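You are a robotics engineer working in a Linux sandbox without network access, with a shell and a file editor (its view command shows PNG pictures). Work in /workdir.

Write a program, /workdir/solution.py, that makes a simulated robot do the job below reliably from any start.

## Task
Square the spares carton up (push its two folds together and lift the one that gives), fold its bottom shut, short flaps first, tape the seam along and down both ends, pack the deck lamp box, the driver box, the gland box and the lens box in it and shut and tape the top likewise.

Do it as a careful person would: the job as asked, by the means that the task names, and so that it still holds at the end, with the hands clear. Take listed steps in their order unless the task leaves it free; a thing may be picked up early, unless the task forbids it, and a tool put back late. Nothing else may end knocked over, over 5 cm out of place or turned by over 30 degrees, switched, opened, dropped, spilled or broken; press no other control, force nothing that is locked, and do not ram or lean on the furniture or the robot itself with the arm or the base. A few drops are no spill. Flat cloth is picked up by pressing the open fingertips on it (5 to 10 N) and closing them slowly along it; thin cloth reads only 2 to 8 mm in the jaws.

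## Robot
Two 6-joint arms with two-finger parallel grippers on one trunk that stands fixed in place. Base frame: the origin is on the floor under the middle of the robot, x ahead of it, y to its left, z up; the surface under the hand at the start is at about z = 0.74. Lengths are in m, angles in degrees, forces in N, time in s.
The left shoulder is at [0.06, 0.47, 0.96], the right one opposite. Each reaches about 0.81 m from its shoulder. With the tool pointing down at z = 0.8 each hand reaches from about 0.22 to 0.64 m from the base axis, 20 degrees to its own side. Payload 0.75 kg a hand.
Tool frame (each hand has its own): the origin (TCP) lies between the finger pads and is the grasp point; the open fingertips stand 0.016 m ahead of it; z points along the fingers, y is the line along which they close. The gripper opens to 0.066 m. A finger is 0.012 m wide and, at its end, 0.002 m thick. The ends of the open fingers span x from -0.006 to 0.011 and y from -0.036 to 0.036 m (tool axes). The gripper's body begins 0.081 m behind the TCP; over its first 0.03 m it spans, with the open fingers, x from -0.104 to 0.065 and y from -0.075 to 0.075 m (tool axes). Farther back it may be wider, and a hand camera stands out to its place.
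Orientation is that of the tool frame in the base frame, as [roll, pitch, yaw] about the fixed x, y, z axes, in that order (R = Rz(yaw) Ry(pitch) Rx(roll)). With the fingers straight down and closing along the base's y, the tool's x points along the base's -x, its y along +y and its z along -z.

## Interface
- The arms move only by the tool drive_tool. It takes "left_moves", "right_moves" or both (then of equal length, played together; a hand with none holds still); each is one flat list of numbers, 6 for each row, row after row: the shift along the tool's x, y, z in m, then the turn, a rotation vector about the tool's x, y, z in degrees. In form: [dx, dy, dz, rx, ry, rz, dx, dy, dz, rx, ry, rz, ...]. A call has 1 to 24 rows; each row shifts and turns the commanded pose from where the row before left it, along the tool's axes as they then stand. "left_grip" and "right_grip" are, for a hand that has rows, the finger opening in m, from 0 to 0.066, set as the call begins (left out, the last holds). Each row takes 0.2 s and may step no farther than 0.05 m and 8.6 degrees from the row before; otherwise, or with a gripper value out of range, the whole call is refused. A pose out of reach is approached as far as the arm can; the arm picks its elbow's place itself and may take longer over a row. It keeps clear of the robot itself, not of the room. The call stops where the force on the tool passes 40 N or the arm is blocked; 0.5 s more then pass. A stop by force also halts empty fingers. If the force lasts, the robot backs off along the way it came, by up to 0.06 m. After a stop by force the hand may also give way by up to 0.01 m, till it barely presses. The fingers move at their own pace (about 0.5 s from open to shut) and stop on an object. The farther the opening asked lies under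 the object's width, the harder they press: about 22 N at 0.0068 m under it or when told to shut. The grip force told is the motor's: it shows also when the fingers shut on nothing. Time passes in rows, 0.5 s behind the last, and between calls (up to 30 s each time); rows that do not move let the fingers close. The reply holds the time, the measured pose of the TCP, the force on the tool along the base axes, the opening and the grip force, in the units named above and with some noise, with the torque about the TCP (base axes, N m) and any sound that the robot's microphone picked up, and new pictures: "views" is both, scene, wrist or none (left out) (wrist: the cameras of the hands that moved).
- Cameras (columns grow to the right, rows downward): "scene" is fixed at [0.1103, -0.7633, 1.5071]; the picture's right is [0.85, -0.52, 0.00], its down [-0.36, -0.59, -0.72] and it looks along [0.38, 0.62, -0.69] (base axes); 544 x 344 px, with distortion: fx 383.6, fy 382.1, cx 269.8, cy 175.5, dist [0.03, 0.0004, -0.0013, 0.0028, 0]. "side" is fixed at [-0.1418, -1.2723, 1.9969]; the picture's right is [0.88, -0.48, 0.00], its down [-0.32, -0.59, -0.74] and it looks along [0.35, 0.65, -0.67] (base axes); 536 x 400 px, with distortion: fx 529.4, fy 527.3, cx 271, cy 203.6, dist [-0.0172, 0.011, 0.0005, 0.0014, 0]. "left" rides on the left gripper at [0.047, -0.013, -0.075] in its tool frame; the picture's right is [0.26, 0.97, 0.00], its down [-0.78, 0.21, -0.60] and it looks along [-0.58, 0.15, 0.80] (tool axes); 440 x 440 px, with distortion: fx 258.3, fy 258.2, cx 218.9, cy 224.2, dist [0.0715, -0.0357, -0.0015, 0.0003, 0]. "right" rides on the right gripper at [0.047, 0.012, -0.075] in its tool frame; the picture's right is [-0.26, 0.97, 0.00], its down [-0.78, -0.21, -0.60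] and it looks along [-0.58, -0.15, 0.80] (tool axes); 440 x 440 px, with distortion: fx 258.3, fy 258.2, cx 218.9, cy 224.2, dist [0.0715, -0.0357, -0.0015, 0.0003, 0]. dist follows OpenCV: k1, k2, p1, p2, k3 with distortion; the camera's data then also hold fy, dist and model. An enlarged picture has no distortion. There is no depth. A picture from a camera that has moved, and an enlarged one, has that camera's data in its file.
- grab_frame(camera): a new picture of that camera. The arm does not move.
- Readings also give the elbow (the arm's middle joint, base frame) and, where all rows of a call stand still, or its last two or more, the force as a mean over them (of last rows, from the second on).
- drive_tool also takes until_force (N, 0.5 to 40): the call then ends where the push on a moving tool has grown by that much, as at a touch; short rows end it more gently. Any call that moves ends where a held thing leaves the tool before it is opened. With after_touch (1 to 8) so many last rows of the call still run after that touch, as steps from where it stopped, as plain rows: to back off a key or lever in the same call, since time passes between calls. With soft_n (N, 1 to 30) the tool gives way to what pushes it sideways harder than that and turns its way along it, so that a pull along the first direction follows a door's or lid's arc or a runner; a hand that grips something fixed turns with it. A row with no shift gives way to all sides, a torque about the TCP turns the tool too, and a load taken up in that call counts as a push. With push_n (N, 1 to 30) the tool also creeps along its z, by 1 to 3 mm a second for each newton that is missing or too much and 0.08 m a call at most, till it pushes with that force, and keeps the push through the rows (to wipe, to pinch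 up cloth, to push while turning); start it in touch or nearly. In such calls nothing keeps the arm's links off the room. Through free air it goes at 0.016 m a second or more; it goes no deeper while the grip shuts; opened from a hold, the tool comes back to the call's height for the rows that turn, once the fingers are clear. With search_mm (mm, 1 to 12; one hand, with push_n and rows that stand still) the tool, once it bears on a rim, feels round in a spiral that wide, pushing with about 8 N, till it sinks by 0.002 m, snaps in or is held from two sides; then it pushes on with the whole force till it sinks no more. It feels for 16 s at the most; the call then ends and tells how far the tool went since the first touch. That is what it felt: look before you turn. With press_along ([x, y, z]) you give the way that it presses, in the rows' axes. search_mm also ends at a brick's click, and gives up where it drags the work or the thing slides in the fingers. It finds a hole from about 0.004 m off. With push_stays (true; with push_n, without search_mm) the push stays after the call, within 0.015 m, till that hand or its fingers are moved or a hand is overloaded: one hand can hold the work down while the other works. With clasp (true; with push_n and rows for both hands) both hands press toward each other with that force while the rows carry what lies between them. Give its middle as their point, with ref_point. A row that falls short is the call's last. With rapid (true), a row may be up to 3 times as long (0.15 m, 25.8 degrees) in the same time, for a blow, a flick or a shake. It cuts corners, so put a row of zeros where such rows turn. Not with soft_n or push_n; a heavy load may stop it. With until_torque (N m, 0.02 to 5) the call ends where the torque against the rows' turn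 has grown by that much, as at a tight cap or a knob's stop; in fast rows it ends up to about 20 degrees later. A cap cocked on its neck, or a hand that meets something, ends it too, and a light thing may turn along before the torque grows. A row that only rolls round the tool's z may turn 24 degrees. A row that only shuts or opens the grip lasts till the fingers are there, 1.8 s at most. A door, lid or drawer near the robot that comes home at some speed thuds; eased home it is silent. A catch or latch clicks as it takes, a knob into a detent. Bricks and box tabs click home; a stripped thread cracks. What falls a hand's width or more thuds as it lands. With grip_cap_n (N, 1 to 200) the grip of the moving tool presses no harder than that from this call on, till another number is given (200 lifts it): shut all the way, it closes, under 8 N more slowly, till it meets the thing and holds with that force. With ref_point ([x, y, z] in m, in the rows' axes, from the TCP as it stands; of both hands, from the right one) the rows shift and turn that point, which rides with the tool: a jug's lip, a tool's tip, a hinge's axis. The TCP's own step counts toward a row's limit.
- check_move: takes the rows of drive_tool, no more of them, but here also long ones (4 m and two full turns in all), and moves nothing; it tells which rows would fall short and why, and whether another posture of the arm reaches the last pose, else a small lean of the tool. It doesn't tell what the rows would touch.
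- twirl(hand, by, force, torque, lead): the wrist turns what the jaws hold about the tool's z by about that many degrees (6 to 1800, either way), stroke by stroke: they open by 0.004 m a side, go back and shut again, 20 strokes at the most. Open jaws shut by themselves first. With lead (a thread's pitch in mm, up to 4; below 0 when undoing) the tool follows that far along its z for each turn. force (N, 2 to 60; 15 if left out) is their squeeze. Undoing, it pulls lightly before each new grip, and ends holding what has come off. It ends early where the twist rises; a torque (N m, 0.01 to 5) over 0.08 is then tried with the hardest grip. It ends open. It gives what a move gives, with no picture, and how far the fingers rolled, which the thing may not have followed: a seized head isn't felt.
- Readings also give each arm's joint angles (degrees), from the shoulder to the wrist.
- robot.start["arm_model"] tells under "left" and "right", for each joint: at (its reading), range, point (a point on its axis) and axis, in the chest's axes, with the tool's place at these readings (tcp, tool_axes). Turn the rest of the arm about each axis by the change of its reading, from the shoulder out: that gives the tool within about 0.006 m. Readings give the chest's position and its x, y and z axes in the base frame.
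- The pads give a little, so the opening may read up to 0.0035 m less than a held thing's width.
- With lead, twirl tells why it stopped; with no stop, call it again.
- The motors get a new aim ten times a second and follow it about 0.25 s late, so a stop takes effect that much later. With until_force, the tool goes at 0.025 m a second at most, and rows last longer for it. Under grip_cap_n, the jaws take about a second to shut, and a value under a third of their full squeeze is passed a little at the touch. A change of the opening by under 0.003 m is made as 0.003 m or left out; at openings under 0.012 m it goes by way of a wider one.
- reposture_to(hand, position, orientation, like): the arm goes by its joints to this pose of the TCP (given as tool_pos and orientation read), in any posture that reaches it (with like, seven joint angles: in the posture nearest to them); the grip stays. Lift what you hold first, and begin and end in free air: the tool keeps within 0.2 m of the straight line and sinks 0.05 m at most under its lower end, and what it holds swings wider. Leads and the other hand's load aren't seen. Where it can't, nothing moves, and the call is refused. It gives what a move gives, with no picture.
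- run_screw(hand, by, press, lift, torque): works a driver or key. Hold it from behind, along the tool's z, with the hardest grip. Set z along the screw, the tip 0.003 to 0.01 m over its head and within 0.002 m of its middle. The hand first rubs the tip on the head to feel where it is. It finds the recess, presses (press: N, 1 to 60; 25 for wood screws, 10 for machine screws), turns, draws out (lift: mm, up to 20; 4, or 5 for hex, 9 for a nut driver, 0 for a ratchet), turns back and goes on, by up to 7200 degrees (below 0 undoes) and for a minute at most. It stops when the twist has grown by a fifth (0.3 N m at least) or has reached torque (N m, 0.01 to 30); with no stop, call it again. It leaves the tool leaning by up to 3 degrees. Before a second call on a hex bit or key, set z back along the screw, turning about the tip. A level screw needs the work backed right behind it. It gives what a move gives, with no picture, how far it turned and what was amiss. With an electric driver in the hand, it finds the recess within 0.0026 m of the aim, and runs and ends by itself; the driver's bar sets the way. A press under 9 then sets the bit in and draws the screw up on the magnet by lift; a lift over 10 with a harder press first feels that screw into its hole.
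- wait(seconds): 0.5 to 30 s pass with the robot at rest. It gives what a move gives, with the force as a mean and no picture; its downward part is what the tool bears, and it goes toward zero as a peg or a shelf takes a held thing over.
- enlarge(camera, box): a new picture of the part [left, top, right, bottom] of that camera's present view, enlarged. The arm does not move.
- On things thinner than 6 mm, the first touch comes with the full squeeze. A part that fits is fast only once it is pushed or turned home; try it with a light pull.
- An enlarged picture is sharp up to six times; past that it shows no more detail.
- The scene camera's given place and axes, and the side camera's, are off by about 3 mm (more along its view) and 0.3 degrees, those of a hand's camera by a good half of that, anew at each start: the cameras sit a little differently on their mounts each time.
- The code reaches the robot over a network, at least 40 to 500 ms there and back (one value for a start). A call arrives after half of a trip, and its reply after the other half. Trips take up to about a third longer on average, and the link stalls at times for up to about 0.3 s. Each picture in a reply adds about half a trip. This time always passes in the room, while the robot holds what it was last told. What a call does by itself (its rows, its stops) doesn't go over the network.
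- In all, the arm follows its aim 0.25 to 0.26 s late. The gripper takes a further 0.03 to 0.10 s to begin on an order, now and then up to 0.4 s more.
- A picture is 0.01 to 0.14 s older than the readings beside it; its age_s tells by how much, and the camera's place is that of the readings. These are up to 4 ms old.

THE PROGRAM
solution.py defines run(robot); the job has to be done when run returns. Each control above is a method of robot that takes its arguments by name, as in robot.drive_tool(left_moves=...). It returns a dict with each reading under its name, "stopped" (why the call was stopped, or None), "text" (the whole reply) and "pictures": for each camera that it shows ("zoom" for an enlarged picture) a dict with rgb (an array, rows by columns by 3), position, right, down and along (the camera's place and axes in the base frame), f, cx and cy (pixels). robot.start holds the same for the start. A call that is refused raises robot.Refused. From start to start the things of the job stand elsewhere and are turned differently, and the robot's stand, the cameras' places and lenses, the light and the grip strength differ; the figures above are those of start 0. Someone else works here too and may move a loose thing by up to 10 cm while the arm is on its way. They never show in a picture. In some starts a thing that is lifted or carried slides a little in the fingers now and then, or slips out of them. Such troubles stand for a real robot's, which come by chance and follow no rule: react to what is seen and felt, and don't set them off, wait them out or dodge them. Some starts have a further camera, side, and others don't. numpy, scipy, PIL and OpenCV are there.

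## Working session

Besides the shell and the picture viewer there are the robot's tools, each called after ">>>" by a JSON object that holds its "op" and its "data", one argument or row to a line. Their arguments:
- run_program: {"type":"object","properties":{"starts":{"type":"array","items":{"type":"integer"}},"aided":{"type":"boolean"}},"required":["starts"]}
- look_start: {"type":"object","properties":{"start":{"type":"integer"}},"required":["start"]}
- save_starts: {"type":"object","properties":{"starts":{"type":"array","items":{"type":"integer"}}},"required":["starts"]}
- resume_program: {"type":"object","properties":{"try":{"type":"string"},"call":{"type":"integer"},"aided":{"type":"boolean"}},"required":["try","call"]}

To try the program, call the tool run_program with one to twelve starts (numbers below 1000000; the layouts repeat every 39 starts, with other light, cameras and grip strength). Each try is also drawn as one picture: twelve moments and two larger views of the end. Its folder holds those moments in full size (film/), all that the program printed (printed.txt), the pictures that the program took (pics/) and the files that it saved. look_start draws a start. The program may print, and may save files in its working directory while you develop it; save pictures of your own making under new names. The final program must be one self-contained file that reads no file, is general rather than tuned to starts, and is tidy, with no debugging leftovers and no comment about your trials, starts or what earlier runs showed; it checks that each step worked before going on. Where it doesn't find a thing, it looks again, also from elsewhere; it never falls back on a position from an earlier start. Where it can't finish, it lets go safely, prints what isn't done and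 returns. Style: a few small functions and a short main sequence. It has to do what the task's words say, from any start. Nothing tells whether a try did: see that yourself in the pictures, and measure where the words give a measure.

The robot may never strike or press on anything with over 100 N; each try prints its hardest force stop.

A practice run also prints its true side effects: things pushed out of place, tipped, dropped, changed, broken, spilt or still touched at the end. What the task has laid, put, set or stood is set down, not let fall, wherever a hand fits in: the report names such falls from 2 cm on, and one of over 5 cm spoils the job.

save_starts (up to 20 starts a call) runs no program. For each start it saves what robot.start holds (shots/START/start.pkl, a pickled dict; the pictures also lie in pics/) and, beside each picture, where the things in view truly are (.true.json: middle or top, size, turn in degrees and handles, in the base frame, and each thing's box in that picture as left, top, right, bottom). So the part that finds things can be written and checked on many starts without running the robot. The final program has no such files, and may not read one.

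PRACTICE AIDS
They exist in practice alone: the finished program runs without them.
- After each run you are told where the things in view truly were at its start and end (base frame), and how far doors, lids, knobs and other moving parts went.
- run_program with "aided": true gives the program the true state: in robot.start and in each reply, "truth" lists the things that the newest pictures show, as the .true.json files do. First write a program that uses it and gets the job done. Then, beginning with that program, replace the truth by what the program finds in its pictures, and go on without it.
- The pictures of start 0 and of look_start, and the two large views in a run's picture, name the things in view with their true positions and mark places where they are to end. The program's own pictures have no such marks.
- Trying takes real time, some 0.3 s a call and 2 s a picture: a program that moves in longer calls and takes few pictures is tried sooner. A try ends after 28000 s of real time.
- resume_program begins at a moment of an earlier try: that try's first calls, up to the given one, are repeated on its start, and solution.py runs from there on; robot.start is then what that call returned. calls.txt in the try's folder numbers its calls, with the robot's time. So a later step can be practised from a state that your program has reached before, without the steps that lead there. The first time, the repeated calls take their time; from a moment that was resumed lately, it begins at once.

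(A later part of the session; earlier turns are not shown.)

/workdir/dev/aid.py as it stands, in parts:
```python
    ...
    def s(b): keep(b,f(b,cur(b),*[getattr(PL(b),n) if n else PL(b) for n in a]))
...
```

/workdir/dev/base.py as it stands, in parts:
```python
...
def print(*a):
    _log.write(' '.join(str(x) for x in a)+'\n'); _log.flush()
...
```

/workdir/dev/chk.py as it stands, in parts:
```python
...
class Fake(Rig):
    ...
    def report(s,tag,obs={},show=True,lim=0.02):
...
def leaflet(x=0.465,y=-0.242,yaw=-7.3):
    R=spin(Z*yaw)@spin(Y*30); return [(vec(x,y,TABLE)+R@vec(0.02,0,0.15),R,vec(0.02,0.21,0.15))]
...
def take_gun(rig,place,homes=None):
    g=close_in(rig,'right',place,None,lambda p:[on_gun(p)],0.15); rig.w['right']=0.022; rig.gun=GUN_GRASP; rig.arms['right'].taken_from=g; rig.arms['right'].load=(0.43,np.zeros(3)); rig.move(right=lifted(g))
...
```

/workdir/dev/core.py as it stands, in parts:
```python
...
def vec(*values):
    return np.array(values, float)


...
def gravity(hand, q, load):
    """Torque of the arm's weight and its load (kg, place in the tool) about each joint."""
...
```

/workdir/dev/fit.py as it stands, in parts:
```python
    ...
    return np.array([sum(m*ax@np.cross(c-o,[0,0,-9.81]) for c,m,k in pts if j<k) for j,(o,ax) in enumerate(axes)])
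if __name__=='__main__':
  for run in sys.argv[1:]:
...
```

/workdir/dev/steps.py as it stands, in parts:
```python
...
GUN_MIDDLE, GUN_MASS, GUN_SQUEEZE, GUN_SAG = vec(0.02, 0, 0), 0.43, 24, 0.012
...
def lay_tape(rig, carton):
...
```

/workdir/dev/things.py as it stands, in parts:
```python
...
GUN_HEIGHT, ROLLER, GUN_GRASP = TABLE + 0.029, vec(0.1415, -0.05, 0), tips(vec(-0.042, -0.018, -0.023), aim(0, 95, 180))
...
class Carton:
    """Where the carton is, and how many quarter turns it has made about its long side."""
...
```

```bash
cd /workdir; sed -n '/== t1/,$p' runs/091_start174/log.txt | cut -c1-170;  sed -n '/== t1/,$p' runs/091_start190/log.txt | cut -c1-170
```

```text
== t1 after call 30 t 56.3
  gun#32  [380,-614] -10 q0.87 err [-4,-2] -1
 >#32 t60 take_gun
  gun#34 hover [382,-618] -10 q0.77 err [-2,-6] -1
-- dy 0 0.008
(0.108, 0.011, 65, 0) e [0,-1,-1] dq [-0.2 -0.6 -0.1  0.1  0.1  0.3] F [ 2. -6. -4.] tq 10.0
(0.13, 0.005, 78, 8) e [0,1,-1] dq [-0.2 -0.6 -0.1  0.   0.4 -0.2] F [ 0. -8. -3.] tq 10.9
(0.136, -0.013, 78, 15) e [0,1,0] dq [-0.1 -0.2 -0.8  0.2 -0.1 -0.6] F [-1. -9. -2.] tq 11.2
(0.126, -0.013, 78, 15) e [0,2,-24] dq [-0.2  1.9 -0.9  0.2  0.2 -0.7] F [ -1.  18. -10.] tq 11.0
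#51 R[242,153,916] e[0,0,0] F[1,-7,-3] w22 stopped in row 3 (right hand): the arm was blocked; the commanded pose is now the measured one |  c[0.272,-0.229,0.742] y-87 t0
FAIL a move was cut short (stopped in row 3 (right hand): the arm was blocked; the commanded pose is now the measured one)
-- dy 0.02 0.008
#53 R[261,148,971] e[0,0,0] F[-1,-5,-4] w22 stopped in row 12 (right hand): the arm was blocked; the commanded pose is now the measured one |  c[0.272,-0.229,0.742] y-87 
FAIL a move was cut short (stopped in row 12 (right hand): the arm was blocked; the commanded pose is now the measured one)
#54 jump R[258,61,876] e[0,0,0] F[0,-4,-2] w22 stopped (right hand): the arm was blocked; the commanded pose is now the measured one |  c[0.272,-0.229,0.742] y-87 t0
File "solution.py", line 1907, in _g2 File "solution.py", line 1268, in go File "solution.py", line 1791, in move File "solution.py", line 306, in move File "solution.py"
== t1 after call 30 t 48.4
  gun#32  [469,-580] -11 q0.91 err [-1,-5] 0
 >#32 t52 take_gun
  gun#34 hover [471,-580] -11 q0.77 err [1,-5] 0
   ! leeway right 1.3907751349662476
   ! leeway right 1.173979182135696
   ! leeway right 1.173979182135696
   ! leeway right 1.173979182135696
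   ! leeway right 1.7540146883411012
-- dy 0 0.008
(0.108, 0.011, 65, 0) e [0,0,2] dq [ 0.1  0.8 -1.  -0.1 -0.3  0.6] F [ 1. -7. -4.] tq 10.1
(0.13, 0.005, 78, 8) e [-1,1,-1] dq [ 0.2  1.2 -1.5 -0.2 -0.1  0.4] F [  0. -10.  -4.] tq 11.0
(0.136, -0.013, 78, 15) e [-1,1,-1] dq [ 0.2  1.2 -1.4 -0.4 -0.1  0.6] F [-1. -9. -4.] tq 11.2
(0.126, -0.013, 78, 15) e [1,0,-24] dq [-0.   3.3 -1.6  0.4  0.  -0.1] F [ -1.  18. -10.] tq 11.1
#51 R[242,151,917] e[0,0,0] F[1,-7,-3] w22 stopped in row 3 (right hand): the arm was blocked; the commanded pose is now the measured one |  c[0.485,-0.167,0.742] y-89 t0
FAIL a move was cut short (stopped in row 3 (right hand): the arm was blocked; the commanded pose is now the measured one)
-- dy 0.02 0.008
#53 R[261,144,978] e[0,0,0] F[0,-7,-4] w22 stopped in row 12 (right hand): the arm was blocked; the commanded pose is now the measured one |  c[0.485,-0.167,0.742] y-89 t
FAIL a move was cut short (stopped in row 12 (right hand): the arm was blocked; the commanded pose is now the measured one)
-- dy 0.02 0.003
(0.108, 0.011, 65, 0) e [-1,1,-1] dq [ 0.   1.  -1.2 -0.1  0.3  0.5] F [ 0. -9. -4.] tq 10.5
(0.13, 0.005, 78, 8) e [0,1,-1] dq [ 0.   1.4 -1.9 -0.1  0.1  0.2] F [  0. -11.  -3.] tq 11.4
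(0.136, -0.013, 78, 15) e [0,0,-1] dq [ 0.1  1.2 -1.3 -0.5  0.2  0.6] F [ -1. -12.  -3.] tq 11.6
(0.126, -0.013, 78, 15) e [0,0,-31] dq [ 0.1  3.8 -1.6  0.3 -0.   0.1] F [  0.  22. -10.] tq 11.5
#61 R[240,177,921] e[0,0,0] F[-1,-8,-3] w22 stopped in row 4 (right hand): the arm was blocked; the commanded pose is now the measured one |  c[0.485,-0.167,0.742] y-89 t
FAIL a move was cut short (stopped in row 4 (right hand): the arm was blocked; the commanded pose is now the measured one)
-- dy 0 0.008
(0.108, 0.011, 65, 0) e [-1,0,0] dq [ 0.2  0.9 -0.9 -0.1 -0.4  0.7] F [ 1. -8. -3.] tq 10.1
(0.13, 0.005, 78, 8) e [0,1,-2] dq [ 0.1  1.3 -1.6 -0.  -0.1  0.4] F [ -0. -10.  -4.] tq 11.0
(0.136, -0.013, 78, 15) e [-2,1,-1] dq [ 0.3  1.4 -1.8 -0.  -0.4  0.1] F [ -1. -10.  -4.] tq 11.2
(0.126, -0.013, 78, 15) e [-1,1,-27] dq [ 0.2  3.5 -1.6  0.4 -0.1 -0.2] F [ -1.  19. -11.] tq 11.1
#69 R[241,152,916] e[0,0,0] F[0,-7,-4] w22 stopped in row 3 (right hand): the arm was blocked; the commanded pose is now the measured one |  c[0.485,-0.167,0.742] y-89 t0
FAIL a move was cut short (stopped in row 3 (right hand): the arm was blocked; the commanded pose is now the measured one)
-- dy -0.03 0.008
(0.108, 0.011, 65, 0) e [1,1,-1] dq [-0.1  1.2 -1.2 -0.4 -0.1  0.9] F [-0. -6. -3.] tq 9.5
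(0.13, 0.005, 78, 8) e [-1,2,-1] dq [ 0.1  1.1 -1.3 -0.2 -0.   0.7] F [ 0. -8. -3.] tq 10.4
(0.136, -0.013, 78, 15) e [0,2,-1] dq [ 0.1  1.2 -1.5 -0.2  0.2  0.3] F [-0. -9. -3.] tq 10.6
(0.126, -0.013, 78, 15) e [1,1,0] dq [-0.   1.2 -1.7  0.4 -0.2 -0. ] F [-0.  9. -7.] tq 10.5
(0.106, -0.013, 78, 15) e [-1,1,-1] dq [ 0.2  1.3 -1.5  0.  -0.3  0.4] F [-1.  9. -7.] tq 10.1
(0.106, -0.013, 78, 15) e [0,1,-2] dq [ 0.1  1.3 -1.3 -0.1 -0.2  0.6] F [-2.  9. -6.] tq 10.1
(0.09, -0.013, 78, 15) e [0,1,0] dq [ 0.1  1.2 -1.5 -0.  -0.4  0.5] F [-0.  8. -7.] tq 9.8
(0.16, -0.02, 70, 5) e [0,1,-1] dq [ 0.1  1.1 -1.6  0.4  0.  -0.4] F [ 0. -8. -2.] tq 10.7
(0.2, -0.02, 50, -5) e [0,1,-2] dq [-0.   1.1 -1.3 -0.1  0.3  0.1] F [ 0. 10. -6.] tq 10.6
(0.25, -0.02, 30, -5) e [0,0,0] dq [ 0.   1.1 -1.4 -0.   0.1 -0. ] F [-1. 11. -6.] tq 10.5
(0.19, 0.03, 5, 0) e [-1,2,-1] dq [ 0.2  1.1 -1.   0.  -0.2 -0.1] F [ 0.  6. -5.] tq 8.0
```

```bash
cd /workdir; cat > /tmp/c10.py <<'EOF'
exec(open('/workdir/dev/chk.py').read())
LOAD=(GUN_MASS, GUN_GRASP[1].T @ (GUN_MIDDLE - GUN_GRASP[0]))
def return_gun(r): pass
def trial(st,place,leaf,show=False):
    c=Carton(st,*place,0,88,88,50,50); b=Fake(); take_gun(b,vec(0.45,-0.6,-10)); b.S=[]; b.k=0
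    try: lay_tape(b,c)
    except Failed as x: return 'FAILED %s %d'%(str(x)[-18:],b.k)
    b.S=[s for s in b.S if s[3]>2]; S=b.S; tq={}
    for s0,s1 in zip(S,S[1:]):
        if s1[0]['right'][1]<s0[0]['right'][1]-0.01: tq[s1[3]]=max(tq.get(s1[3],0),gravity('right',s0[0]['right'],LOAD)[1])
    b.S=S[::2]
    r=b.report('',{'leaf':leaflet()} if leaf else {},show=False)
    return ' '.join('%d:%.1f'%(k,v) for k,v in tq.items() if v>10.2)+' | '+' '.join('%s %d@%d'%(k,round(v[0]*1e3),v[1]) for k,v in r.items() if v[0]<0.012 and k!='gun-table')
if __name__=='__main__':
  for st in (1,3):
    for p in ((0.315,-0.125,112),(0.315,-0.15,112),(0.315,-0.14,118),(0.32,-0.125,122),(0.315,-0.16,115),(0.375,-0.107,121.6),(0.375,-0.135,122),(0.375,-0.125,128)):
        print(st,p,trial(st,vec(*p),p[0]<0.33))
EOF
python3 /tmp/c10.py
```

```text
1 (0.315, -0.125, 112) 23:11.0 24:10.5 25:10.4 26:10.2 30:10.6 | Larm/gun 12@30
1 (0.315, -0.15, 112) 23:10.5 | 
1 (0.315, -0.14, 118) 23:10.2 | gun-leaf 10@8
1 (0.32, -0.125, 122) 23:10.2 | Rtip-leaf 6@8 gun-leaf -7@8
1 (0.315, -0.16, 115)  | l reach 11@19
1 (0.375, -0.107, 121.6) 23:10.8 24:10.4 25:10.3 30:10.4 | 
1 (0.375, -0.135, 122) 23:10.2 | 
1 (0.375, -0.125, 128)  | 
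3 (0.315, -0.125, 112) 23:11.1 24:10.6 25:10.5 26:10.4 27:10.3 28:10.2 30:10.7 | l joint 9@21 r joint 4@14 Rhand-platform 6@24 gun-leaf 3@8
3 (0.315, -0.15, 112) 23:10.6 30:10.2 | l joint 6@21 r joint 3@13 Rhand-platform 6@23 gun-leaf 3@9
3 (0.315, -0.14, 118) 23:10.4 | r joint 10@13 Rtip-leaf 5@9 Rhand-platform 6@23 gun-platform -9@30 gun-leaf -17@9
3 (0.32, -0.125, 122) 23:10.4 | Rtip-leaf -16@8 Rhand-platform 6@23 Rhand-leaf 8@8 gun-platform -15@30 gun-leaf -20@8
3 (0.315, -0.16, 115) 23:10.2 | l joint 5@20 l reach 12@19 r joint 6@13 Rhand-platform 6@23 gun-platform 3@30 gun-leaf -9@9
3 (0.375, -0.107, 121.6) 23:11.0 24:10.5 25:10.5 26:10.4 27:10.3 28:10.2 30:10.6 | l joint 11@21 Rhand-platform 7@23
3 (0.375, -0.135, 122) 23:10.4 | l joint 6@20 Rhand-platform 6@23
3 (0.375, -0.125, 128)  | Rhand-platform 6@23
```

```bash
cd /workdir/dev; wc -l *.py; cat mk.sh; cat main.py; cat job.py
```

```text
   112 aid.py
    99 aid_072.py
   138 base.py
    22 body.py
   114 chk.py
   396 core.py
   377 core_074.py
   395 core_076.py
   396 core_078.py
   396 core_082.py
    88 dbg.py
   287 find.py
   202 find_074.py
   225 find_076.py
   245 find_078.py
   289 find_082.py
    25 fit.py
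    12 grid.py
   179 job.py
   121 job_074.py
   140 job_076.py
   148 job_078.py
   163 job_082.py
   167 job_087.py
    67 kin.py
    36 lab.py
    30 lay.py
     6 looks.py
    30 main.py
   442 old_steps.py
   169 sight.py
   165 sight_082.py
   505 steps.py
   343 steps_070.py
   397 steps_072.py
   403 steps_074.py
   433 steps_076.py
   449 steps_078.py
   497 steps_082.py
   500 steps_087.py
   140 survey.py
   141 survey_082.py
    63 things.py
    61 things_078.py
    61 things_082.py
    22 vis.py
  9696 total
#!/bin/bash
cd /workdir; (cat dev/core.py dev/sight.py dev/survey.py dev/things.py dev/find.py dev/steps.py dev/job.py dev/dbg.py dev/aid.py; cat) > solution.py; python3 -m py_compile solution.py


PARTS = ("squaring the carton up", "shutting its bottom", "taping its bottom", "packing the boxes",
         "shutting its top", "taping its top")


def job(rig):
    """The whole job; yields after each of its parts."""
    flat = Carton(LYING, *calibrate(rig) + (0, 0, 90), -90)
    places = Places(find_table_edge(rig))
    park_boxes(rig, places)
    yield (carton := open_up(rig, flat, places.squaring))
    carton = turn_over(rig, carton, places.bottom_up)
    yield (carton := fold_shut(rig, carton, places.taping))
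    yield (carton := tape(rig, carton, places.taping))
    carton = turn_over(rig, carton, places.on_side, places.upright)
    yield (carton := pack_boxes(rig, bring(rig, carton, places.packing), places))
    yield (carton := fold_shut(rig, carton, places.taping))
    yield tape(rig, carton, places.taping)


def run(robot):
    rig, done = Rig(robot), 0
    try:
        for done, _ in enumerate(job(rig), 1):
            print(f"Done: {PARTS[done - 1]}.")
    except (Failed, robot.Refused) as trouble:
        print(f"Gave up: {trouble}. Not done: {', '.join(PARTS[done:])}.")
        with suppress(Failed, robot.Refused):
            clear_hands(rig)


# ----------------------------------------------------------------- the job

def draw_back(rig):
    """Loosen the empty hands, and take both back and up."""
    for hand in HANDS:
        if not rig.holds(hand):
            rig.release(hand, min(rig.width(hand) + 0.012, OPEN))
    for hand in HANDS:
        point, axes = rig.at(hand)
        with suppress(Failed):
            if point[2] < 1.05:
                back = (point - 0.03 * axes[:, 2], axes)
                rig.move(**{hand: [back, up(back, 0.15)]}, step=0.02)


def clear_hands(rig):
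    """Draw the hands back, and put what they still hold where it was taken from."""
    for _ in range(3):
        draw_back(rig)
        with suppress(Failed):
            if rig.holds("left"):
                set_box_down(rig, rig.arms["left"].taken_from)
            if rig.holds("right"):
                return_gun(rig)
            return
    raise Failed("what a hand holds couldn't be put back")


def tried(rig, step, *arguments):
    """What the step gives; None, and the hands clear, if it broke off."""
    try:
        return step(rig, *arguments)
    except Failed as trouble:
        print(f"Broke off: {trouble}.")
        clear_hands(rig)
        return None


def park_boxes(rig, places):
    """Clear the table's middle; the boxes are looked for anew after any trouble, and at the end."""
    for _ in range(10):
        boxes = find_boxes(rig, BOXES)
        waiting = [name for name in boxes if boxes[name][1] < PARKING_Y - 0.035]
        if not waiting:
            return
        for name in sorted(waiting, key=lambda name: (not surely_reached(box_grasps, name, boxes[name]), -boxes[name][1])):
            boxes[name] = tried(rig, park, name, boxes, places)
            if boxes[name] is None:
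                break
    raise Failed("the boxes couldn't be put aside")


def open_up(rig, flat, place):
    carton = flat
    for _ in range(8):
        if carton.shear < -75:
            carton = flat = see_flat(rig, flat)
            if not flat.near(place, (0.014, 0.025, 7)):
                tried(rig, drag_flat, flat, place)
                flat = Carton(LYING, *place, -90)
                continue
        tried(rig, square_up, carton)
        carton = see_carton(rig, *[Carton(LYING, *carton.place, shear) for shear in (0, -40, -70, -86)])
        if abs(carton.shear) < 12:
            return carton
    raise Failed("the carton couldn't be squared up")


def turn_over(rig, carton, *places):
    """Give the carton a quarter turn for each place."""
    first = carton.stance
    for _ in range(len(places) + 3):
        place = places[carton.stance - first]
        tried(rig, tumble, carton, place)
        carton = see_carton(rig, Carton(carton.stance + 1, *place), carton)
        if carton.stance == first + len(places):
            return carton
    raise Failed("the carton couldn't be turned over")


def bring(rig, carton, place, slack=1):
    for _ in range(5):
        if carton.near(place, slack * vec(0.012, 0.02, 3)):
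            return carton
        tried(rig, slide if max(carton.flaps[:2]) < 20 else partial(tumble, turn=0), carton, place)
        carton = see_carton(rig, Carton(carton.stance, *place, 0, *carton.flaps), carton)
    raise Failed("the carton couldn't be slid into place")


def fold_shut(rig, carton, place):
    """Fold the short flaps, then the long ones, till those lean in far enough for one hand to hold them both."""
    for tries in range(8):
        *short, far, near = carton.flaps
        if min(far, near) > 42 - tries:
            return bring(rig, carton, place, 1.2)
        carton = bring(rig, carton, place, 2 if max(short) > 20 else 1)
        if min(short) < 65 and max(far, near) < 20:
            tried(rig, fold_short_flaps, carton)
            expected = [carton.folded(angle, far, near) for angle in (88, 40)]
        elif near <= 42 - tries:
            angles = [50] if tried(rig, fold_long_flap, carton, "right") else [near, 25]
            expected = [carton.folded(88, far, angle) for angle in angles]
        else:
            angles = [50] if tried(rig, fold_long_flap, carton, "left") else [far, 25]
            expected = [carton.folded(88, angle, near) for angle in angles]
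        carton = see_carton(rig, *expected)
    raise Failed("the flaps couldn't be folded shut")


def hold_gun(rig, homes):
    """Take the gun up; one that has fallen badly is first fetched home and turned onto its side plate."""
    misses = 0
    for _ in range(10):
        place = find_gun(rig)
        if homes and (place is None or misses > 1):
            tried(rig, fetch_gun, homes[0])
            misses = 0
        elif place is not None:
            tried(rig, take_gun, place, homes)
            misses += 1
        if rig.holds("right"):
            return
    raise Failed("the tape gun couldn't be picked up")


def tidy_gun(rig, homes):
    """See that the gun lies where it was found."""
    for _ in range(4):
        place = find_gun(rig)
        if place is not None and steps_between(on_gun(place), homes[0], 0.022, 13) == 1:
            return
        hold_gun(rig, homes)
        tried(rig, return_gun)
    raise Failed("the tape gun couldn't be put back")


def tape(rig, carton, place):
    homes = []
    for _ in range(5):
        hold_gun(rig, homes)
        tried(rig, lay_tape, carton)
        tidy_gun(rig, homes)
        carton = see_carton(rig, carton.folded(88, 90, 90), carton.folded(88, 48, 48))
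        if is_taped(rig, carton):
            return carton
        carton = fold_shut(rig, carton, place)
    raise Failed("the seam couldn't be taped")


def pack_box(rig, name, waiting, carton, places):
    """Pack a box, if it is found on the table; one that lies badly for that is first stood by the left arm."""
    for _ in range(6):
        carton = bring(rig, carton, places.packing, 1.3)
        rig.go_home("right")
        boxes = find_boxes(rig, [name], carton)
        if name not in boxes:
            break
        if not surely_reached(packing_grasps, name, boxes[name]):
            tried(rig, park, name, find_boxes(rig, waiting, carton) | boxes, places)
            continue
        packed, carton = tried(rig, pack, name, boxes[name], carton), see_carton(rig, carton)
        if packed:
            break
    return carton


def pack_boxes(rig, carton, places):
    missing = list(BOXES)
    for _ in range(3):
        for i, name in enumerate(missing):
            carton = pack_box(rig, name, missing[i:], carton, places)
        rig.go_home("right")
        inside = boxes_inside(rig, carton)
        missing = [name for name in BOXES if name not in inside]
        if not missing:
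            return carton
    raise Failed(f"the {' and the '.join(missing)} couldn't be packed")
```

```bash
cd /workdir/dev; cat things.py; cat aid.py
```

```text
# ------------------------------------------------------------------ things

LYING, BOTTOM_UP, ON_SIDE, UPRIGHT = range(4)
MIDDLE_HEIGHT = (0.077, 0.127, 0.077, 0.053)
BOXES = {"deck lamp box": vec(0.052, 0.052, 0.042), "driver box": vec(0.075, 0.046, 0.03),
         "gland box": vec(0.066, 0.05, 0.032), "lens box": vec(0.088, 0.044, 0.026)}
GUN_HEIGHT, ROLLER, GUN_GRASP = TABLE + 0.029, vec(0.1415, -0.05, 0), tips(vec(-0.042, -0.018, -0.023), aim(0, 95, 180))
END = {"left": 1, "right": -1}
PARKING_Y = 0.285


class Places:
    """Where the work is done: x, y and the carton's heading; farther out where the table's edge is."""

    def __init__(self, edge):
        out = max(edge - 0.18, 0) / 2
        self.squaring, self.bottom_up, self.on_side, self.upright, self.packing = out * X + (
            (0.33, -0.03, 90), (0.335, -0.05, 90), (0.355, -0.06, 95), (0.335, -0.04, 95), (0.335, 0.035, 100))
        self.taping = vec(0.315, -0.125, 112) + out * vec(1, 0.3, 160)
        self.parking = np.arange(max(edge + 0.045, 0.285), 0.605, 0.002)


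class Carton:
    """Where the carton is, and how many quarter turns it has made about its long side."""

    def __init__(self, stance, x, y, az, shear=0.0, *flaps):
        self.stance, self.place, self.az, self.shear, self.flaps = stance, vec(x, y, az), az, shear, flaps or (0, 0, 0, 0)
        self.along, self.across = heading(az), heading(az - 90)
        self.rim = MIDDLE_HEIGHT[stance] + 0.05

    def at(self, along, across, height):
        return vec(*self.place[:2], TABLE + height) + along * self.along + across * self.across

    def near(self, place, tolerance):
        return norm((self.place - place) / tolerance) < 1

    def folded(self, short, far, near):
        return Carton(self.stance, *self.place, 0, short, short, far, near)

    def model(self):
        across, rise = (self.along * sin(self.shear) + axis * cos(self.shear) for axis in (self.across, Z))
        if self.stance in (LYING, ON_SIDE):
            width = 0.254 if self.stance == LYING else 0.179
            return block(self.at(0, width / 2 - 0.127, 0) + 0.0775 * rise,
                         np.column_stack([self.along, self.across, rise]), (0.229, width, 0.155))
        hinges = [(end * 0.113 * self.along, 0.074 * across) for end in (1, -1)]
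        hinges += [(end * 0.077 * across, 0.112 * self.along) for end in (1, -1)]
        flaps = [panel(self.at(0, 0, self.rim) + out - half, 2 * half, FLAP * (Z * cos(angle) - unit(out) * sin(angle)))
                 for (out, half), angle in zip(hinges, self.flaps)]
        body = block(self.at(0, 0, self.rim / 2 + 0.001), np.column_stack([self.along, across, Z]), (0.229, 0.155, self.rim + 0.002))
        return np.concatenate([body, flaps])

    def toward(self, place, share):
        return Carton(self.stance, *(self.place + share * (vec(*place) - self.place)))


def gun_model(middle, axes):
    roll = drum(middle + axes @ vec(0.034, 0.0095, 0), axes, 0.053, 0.05)
    handle = block(middle + axes @ vec(-0.089, -0.018, 0), axes, (0.129, 0.022, 0.034))
    tape = panel(middle + axes @ vec(0.074, 0.044, -0.024), axes @ vec(0.072, -0.082, 0), axes @ vec(0, 0, 0.048))
    return np.concatenate([roll, handle, [tape]])
def true_carton(b,stance):
    l,r=vec(*b.T['left wall']['centre']),vec(*b.T['right wall']['centre'])
    return Carton(stance,*(l+r)[:2]/2,azimuth(l-r))
def gun_truth(b,G0):
    t=b.T['red tape gun']; c=vec(*t['centre']); hp=vec(*t['handles'][0])
    mk=lambda w: G0@spin(Y*w[1])@spin(vec(w[0],0,w[2]))
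    def res(w):
        G=mk(w)
        return np.r_[(c+G@vec(-0.0935,-0.017,0)-hp)/0.0007,(np.degrees(np.arccos(np.clip(G[2,2],-1,1)))-t['tilt'])/0.4,wrap(azimuth(G[:,0])-t['yaw'])*np.hypot(*G[:2,0])/0.4,w/(1.5,60,3)]
    return c,mk(least_squares(res,np.ones(3)).x)
Q=[0]; RIG=[None]
def wrapf(name):
    def deco(g):
        f=globals()[name]
        globals()[name]=lambda *a,**k:g(f,*a,**k); globals()[name].__name__=name
    return deco
def safe(f):
    try: return f()
    except Exception as e: return ''
@wrapf('best_fit')
def _(f,*a,**k):
    r=f(*a,**k); Q[0]=r[1]; return r
@wrapf('spot_box')
def _(f,n,v,*a):
    p=f(n,v,*a); b=RIG[0]; t=b.T.get(n)
    log('  box#%d'%b.n,n[:4],'hover' if a and a[0] is not None else '',*(('NONE',t and t['centre']) if p is None else (mm(p[:2]),'%.0f'%p[2],'q%.2f'%Q[0],safe(lambda:'err %s %.0f t%d'%(mm(p[:2]-t['centre'][:2]),wrap(p[2]-t['yaw']-(90 if n=='gland box' else 0),90 if 'lamp' in n else 180),t['tilt'])))))
    return p
@wrapf('spot_gun')
def _(f,v,*a):
    p=f(v,*a); b=RIG[0]; t=b.T.get('red tape gun')
    log('  gun#%d'%b.n,'hover' if a and a[0] is not None else '',*(('NONE q%.2f'%Q[0],t and t['centre']) if p is None else (mm(p[:2]),'%.0f'%p[2],'q%.2f'%Q[0],safe(lambda:'err %s %.0f'%(mm(p[:2]-t['centre'][:2]),wrap(p[2]-t['yaw']))))))
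    if p is None and a and t and LENIENT: return vec(*t['centre'][:2],t['yaw'])
    return p
def tell_grip(g): z=g[1][:,2]; return '%s el%.0f'%(mm(g[0]),np.degrees(np.arctan2(-z[2],z[0])))
@wrapf('see_held_gun')
def _(f,b,c):
    try: g=f(b,c)
    except Failed:
        if not LENIENT: raise
        g=None
    if 'red tape gun' not in b.T: log('  held#%d'%b.n,tell_grip(g),'q%.2f'%Q[0]); return g
    p,R=b.at('right'); cc,G=gun_truth(b,R@GUN_GRASP[1].T); t=(G.T@(p-cc),G.T@R); rol=lambda g:R@g[1].T@(ROLLER-g[0])
    log('  held#%d'%b.n,g and tell_grip(g),'q%.2f'%Q[0],'true',tell_grip(t),g and mm(np.array([c.along,c.across,Z])@(rol(g)-rol(t))),'w%.1f'%(b.width('right')*1e3))
    return t if LENIENT and (g is None or norm(rol(g)-rol(t))>0.015) else g
@wrapf('see_flat')
def _(f,b,c):
    c=f(b,c); t=b.T.get('spares carton')
    log('  flat#%d'%b.n,mm(c.place[:2]),'%.1f'%c.az,'q%.2f'%Q[0],safe(lambda:'err %s %.1f'%(mm(c.place[:2]-t['centre'][:2]),wrap(c.az-t['yaw']-180)))); return c
@wrapf('see_carton')
def _(f,b,*e):
    c=f(b,*e); t=safe(lambda:true_carton(b,c.stance))
    log('  carton#%d'%b.n,c.stance,mm(c.place[:2]),'%.1f'%c.az,np.round(c.flaps if c.stance%2 else c.shear).astype(int),'q%.2f'%Q[0],t and 'err %s %.1f'%(mm(c.place[:2]-t.place[:2]),c.az-t.az),state(dict(truth=b.T.values())).split(' c[')[0]); return c
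@wrapf('is_taped')
def _(f,b,c):
    r=f(b,c); log('  taped#%d'%b.n,r,np.round(b.shares,2)); return r
def true_roller(b,c):
    cc,G=gun_truth(b,b.at('right')[1]@GUN_GRASP[1].T); t=true_carton(b,c.stance)
    return np.array([t.along,t.across,Z])@(cc+G@ROLLER-t.at(0,0,t.rim+0.002)),np.degrees(np.arcsin(G[2,2]))
@wrapf('off_seam')
def _(f,v,c,p):
    b=RIG[0]; r=None; b.mem['roller']=p; pickle.dump((c.stance,c.place,p),open('roller%03d.pkl'%b.n,'wb'))
    try: r=f(v,c,p); return r
    finally: log('  off#%d'%b.n,r and round(r*1e3),'seam %.0f/%.2f tape %.0f/%.2f'%tuple(vec(*v.scores)*(1e3,1,1e3,1)),safe(lambda:'true %s %.0f'%(mm(true_roller(b,c)[0]),true_roller(b,c)[1])))
@wrapf('tried')
def _(f,b,step,*a):
    log(' >#%d t%.0f'%(b.n,b.reading['t']),getattr(step,'__name__','carry'),*[x for x in a if isinstance(x,str)]); return f(b,step,*a)
@wrapf('clear_hands')
def _(f,b): log('  CLEAR',sys.exc_info()[1]); return f(b)
@wrapf('tape_second_end')
def _(f,b,r):
    f(b,r); log('  ends',b.heard[-40:])
_nudge=Roller.nudge
def _n2(s,along=0.0,height=0.0):
    r=_nudge(s,along,height); NUD.append('%.0f/%.0f%s%s'%(s.row[0]*1e3,s.row[1]*1e3,'r' if r else '',' w%.1f'%(s.rig.width('right')*1e3) if s.rig.width('right')>0.0223 else '')); return r
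Roller.nudge=_n2; NUD=[]
@wrapf('return_gun')
def _(f,b): log('  nudges',', '.join(NUD),'| across',*ACR); NUD.clear(); ACR.clear(); return f(b)
_go=Roller.go; ACR=[]
def _g2(s,*a,**k):
    r=_go(s,*a,**k); x=safe(lambda:'%.0f'%(true_roller(s.rig,s.carton)[0][1]*1e3))
    if not ACR or ACR[-1]!=x: ACR.append(x)
    return r
Roller.go=_g2
LENIENT=False
def cur(b): return Carton(*b.mem['c'])
def keep(b,c): b.mem['c']=(c.stance,*c.place,c.shear,*c.flaps)
def s_cal(b):
    p=calibrate(b); t=b.T.get('spares carton'); keep(b,Carton(LYING,*p+(0,0,90),-90))
    log('  flat',mm(p[:2]),safe(lambda:'err %s %.1f'%(mm(p[:2]-t['centre'][:2]),p[2]-t['yaw']-90)))
def PL(b): return Places(b.mem['edge'])
def s_park(b): b.mem['edge']=find_table_edge(b); log('  edge %.3f'%b.mem['edge']); park_boxes(b,PL(b))
def stage(f,*a):
    def s(b): keep(b,f(b,cur(b),*[getattr(PL(b),n) if n else PL(b) for n in a]))
    s.__name__=f.__name__; return s
@wrapf('boxes_inside')
def _(f,b,c):
    r=f(b,c); log('  inside#%d'%b.n,len(r),np.round(list(b.shares.values()),3)); return r
def s_packed(b):
    c=true_carton(b,UPRIGHT)
    for m in BOXES:
        d=vec(*b.T[m]['centre'])-c.at(0,0,0); log('   ',m[:4],mm((d@c.along,d@c.across,d[2])),round(wrap(b.T[m]['yaw']-c.az,90)),b.T[m]['tilt'])
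ALL=[s_cal,s_park,stage(open_up,'squaring'),stage(turn_over,'bottom_up'),stage(bring,'taping'),stage(fold_shut,'taping'),stage(tape,'taping'),
     stage(turn_over,'on_side','upright'),stage(bring,'packing'),stage(pack_boxes,''),lambda b:safe(lambda:s_packed(b)),stage(bring,'taping'),stage(fold_shut,'taping'),stage(tape,'taping')]
def gun_state(b): t=b.T['red tape gun']; return '%s y%d t%d h%s'%(mm(t['centre']),t['yaw'],t['tilt'],mm(t['handles'][0]))
@wrapf('spot_handle')
def _(f,vs,near):
    r=f(vs,near); b=RIG[0]; pickle.dump(near,open('near%03d.pkl'%b.n,'wb'))
    log('  handle#%d'%b.n,mm(near),r and '%s %s zz%.2f q%.2f'%(mm(r[0]),r[1][:,0].round(2),r[1][2,2],Q[0]),r and safe(lambda:'err %s'%mm(r[0]-0.0045*r[1][:,0]-b.T['red tape gun']['handles'][0])),safe(lambda:gun_state(b))); return r
@wrapf('fetch_gun')
def _(f,b,h):
    try: return f(b,h)
    finally: log('  fetched#%d'%b.n,safe(lambda:gun_state(b)))
```

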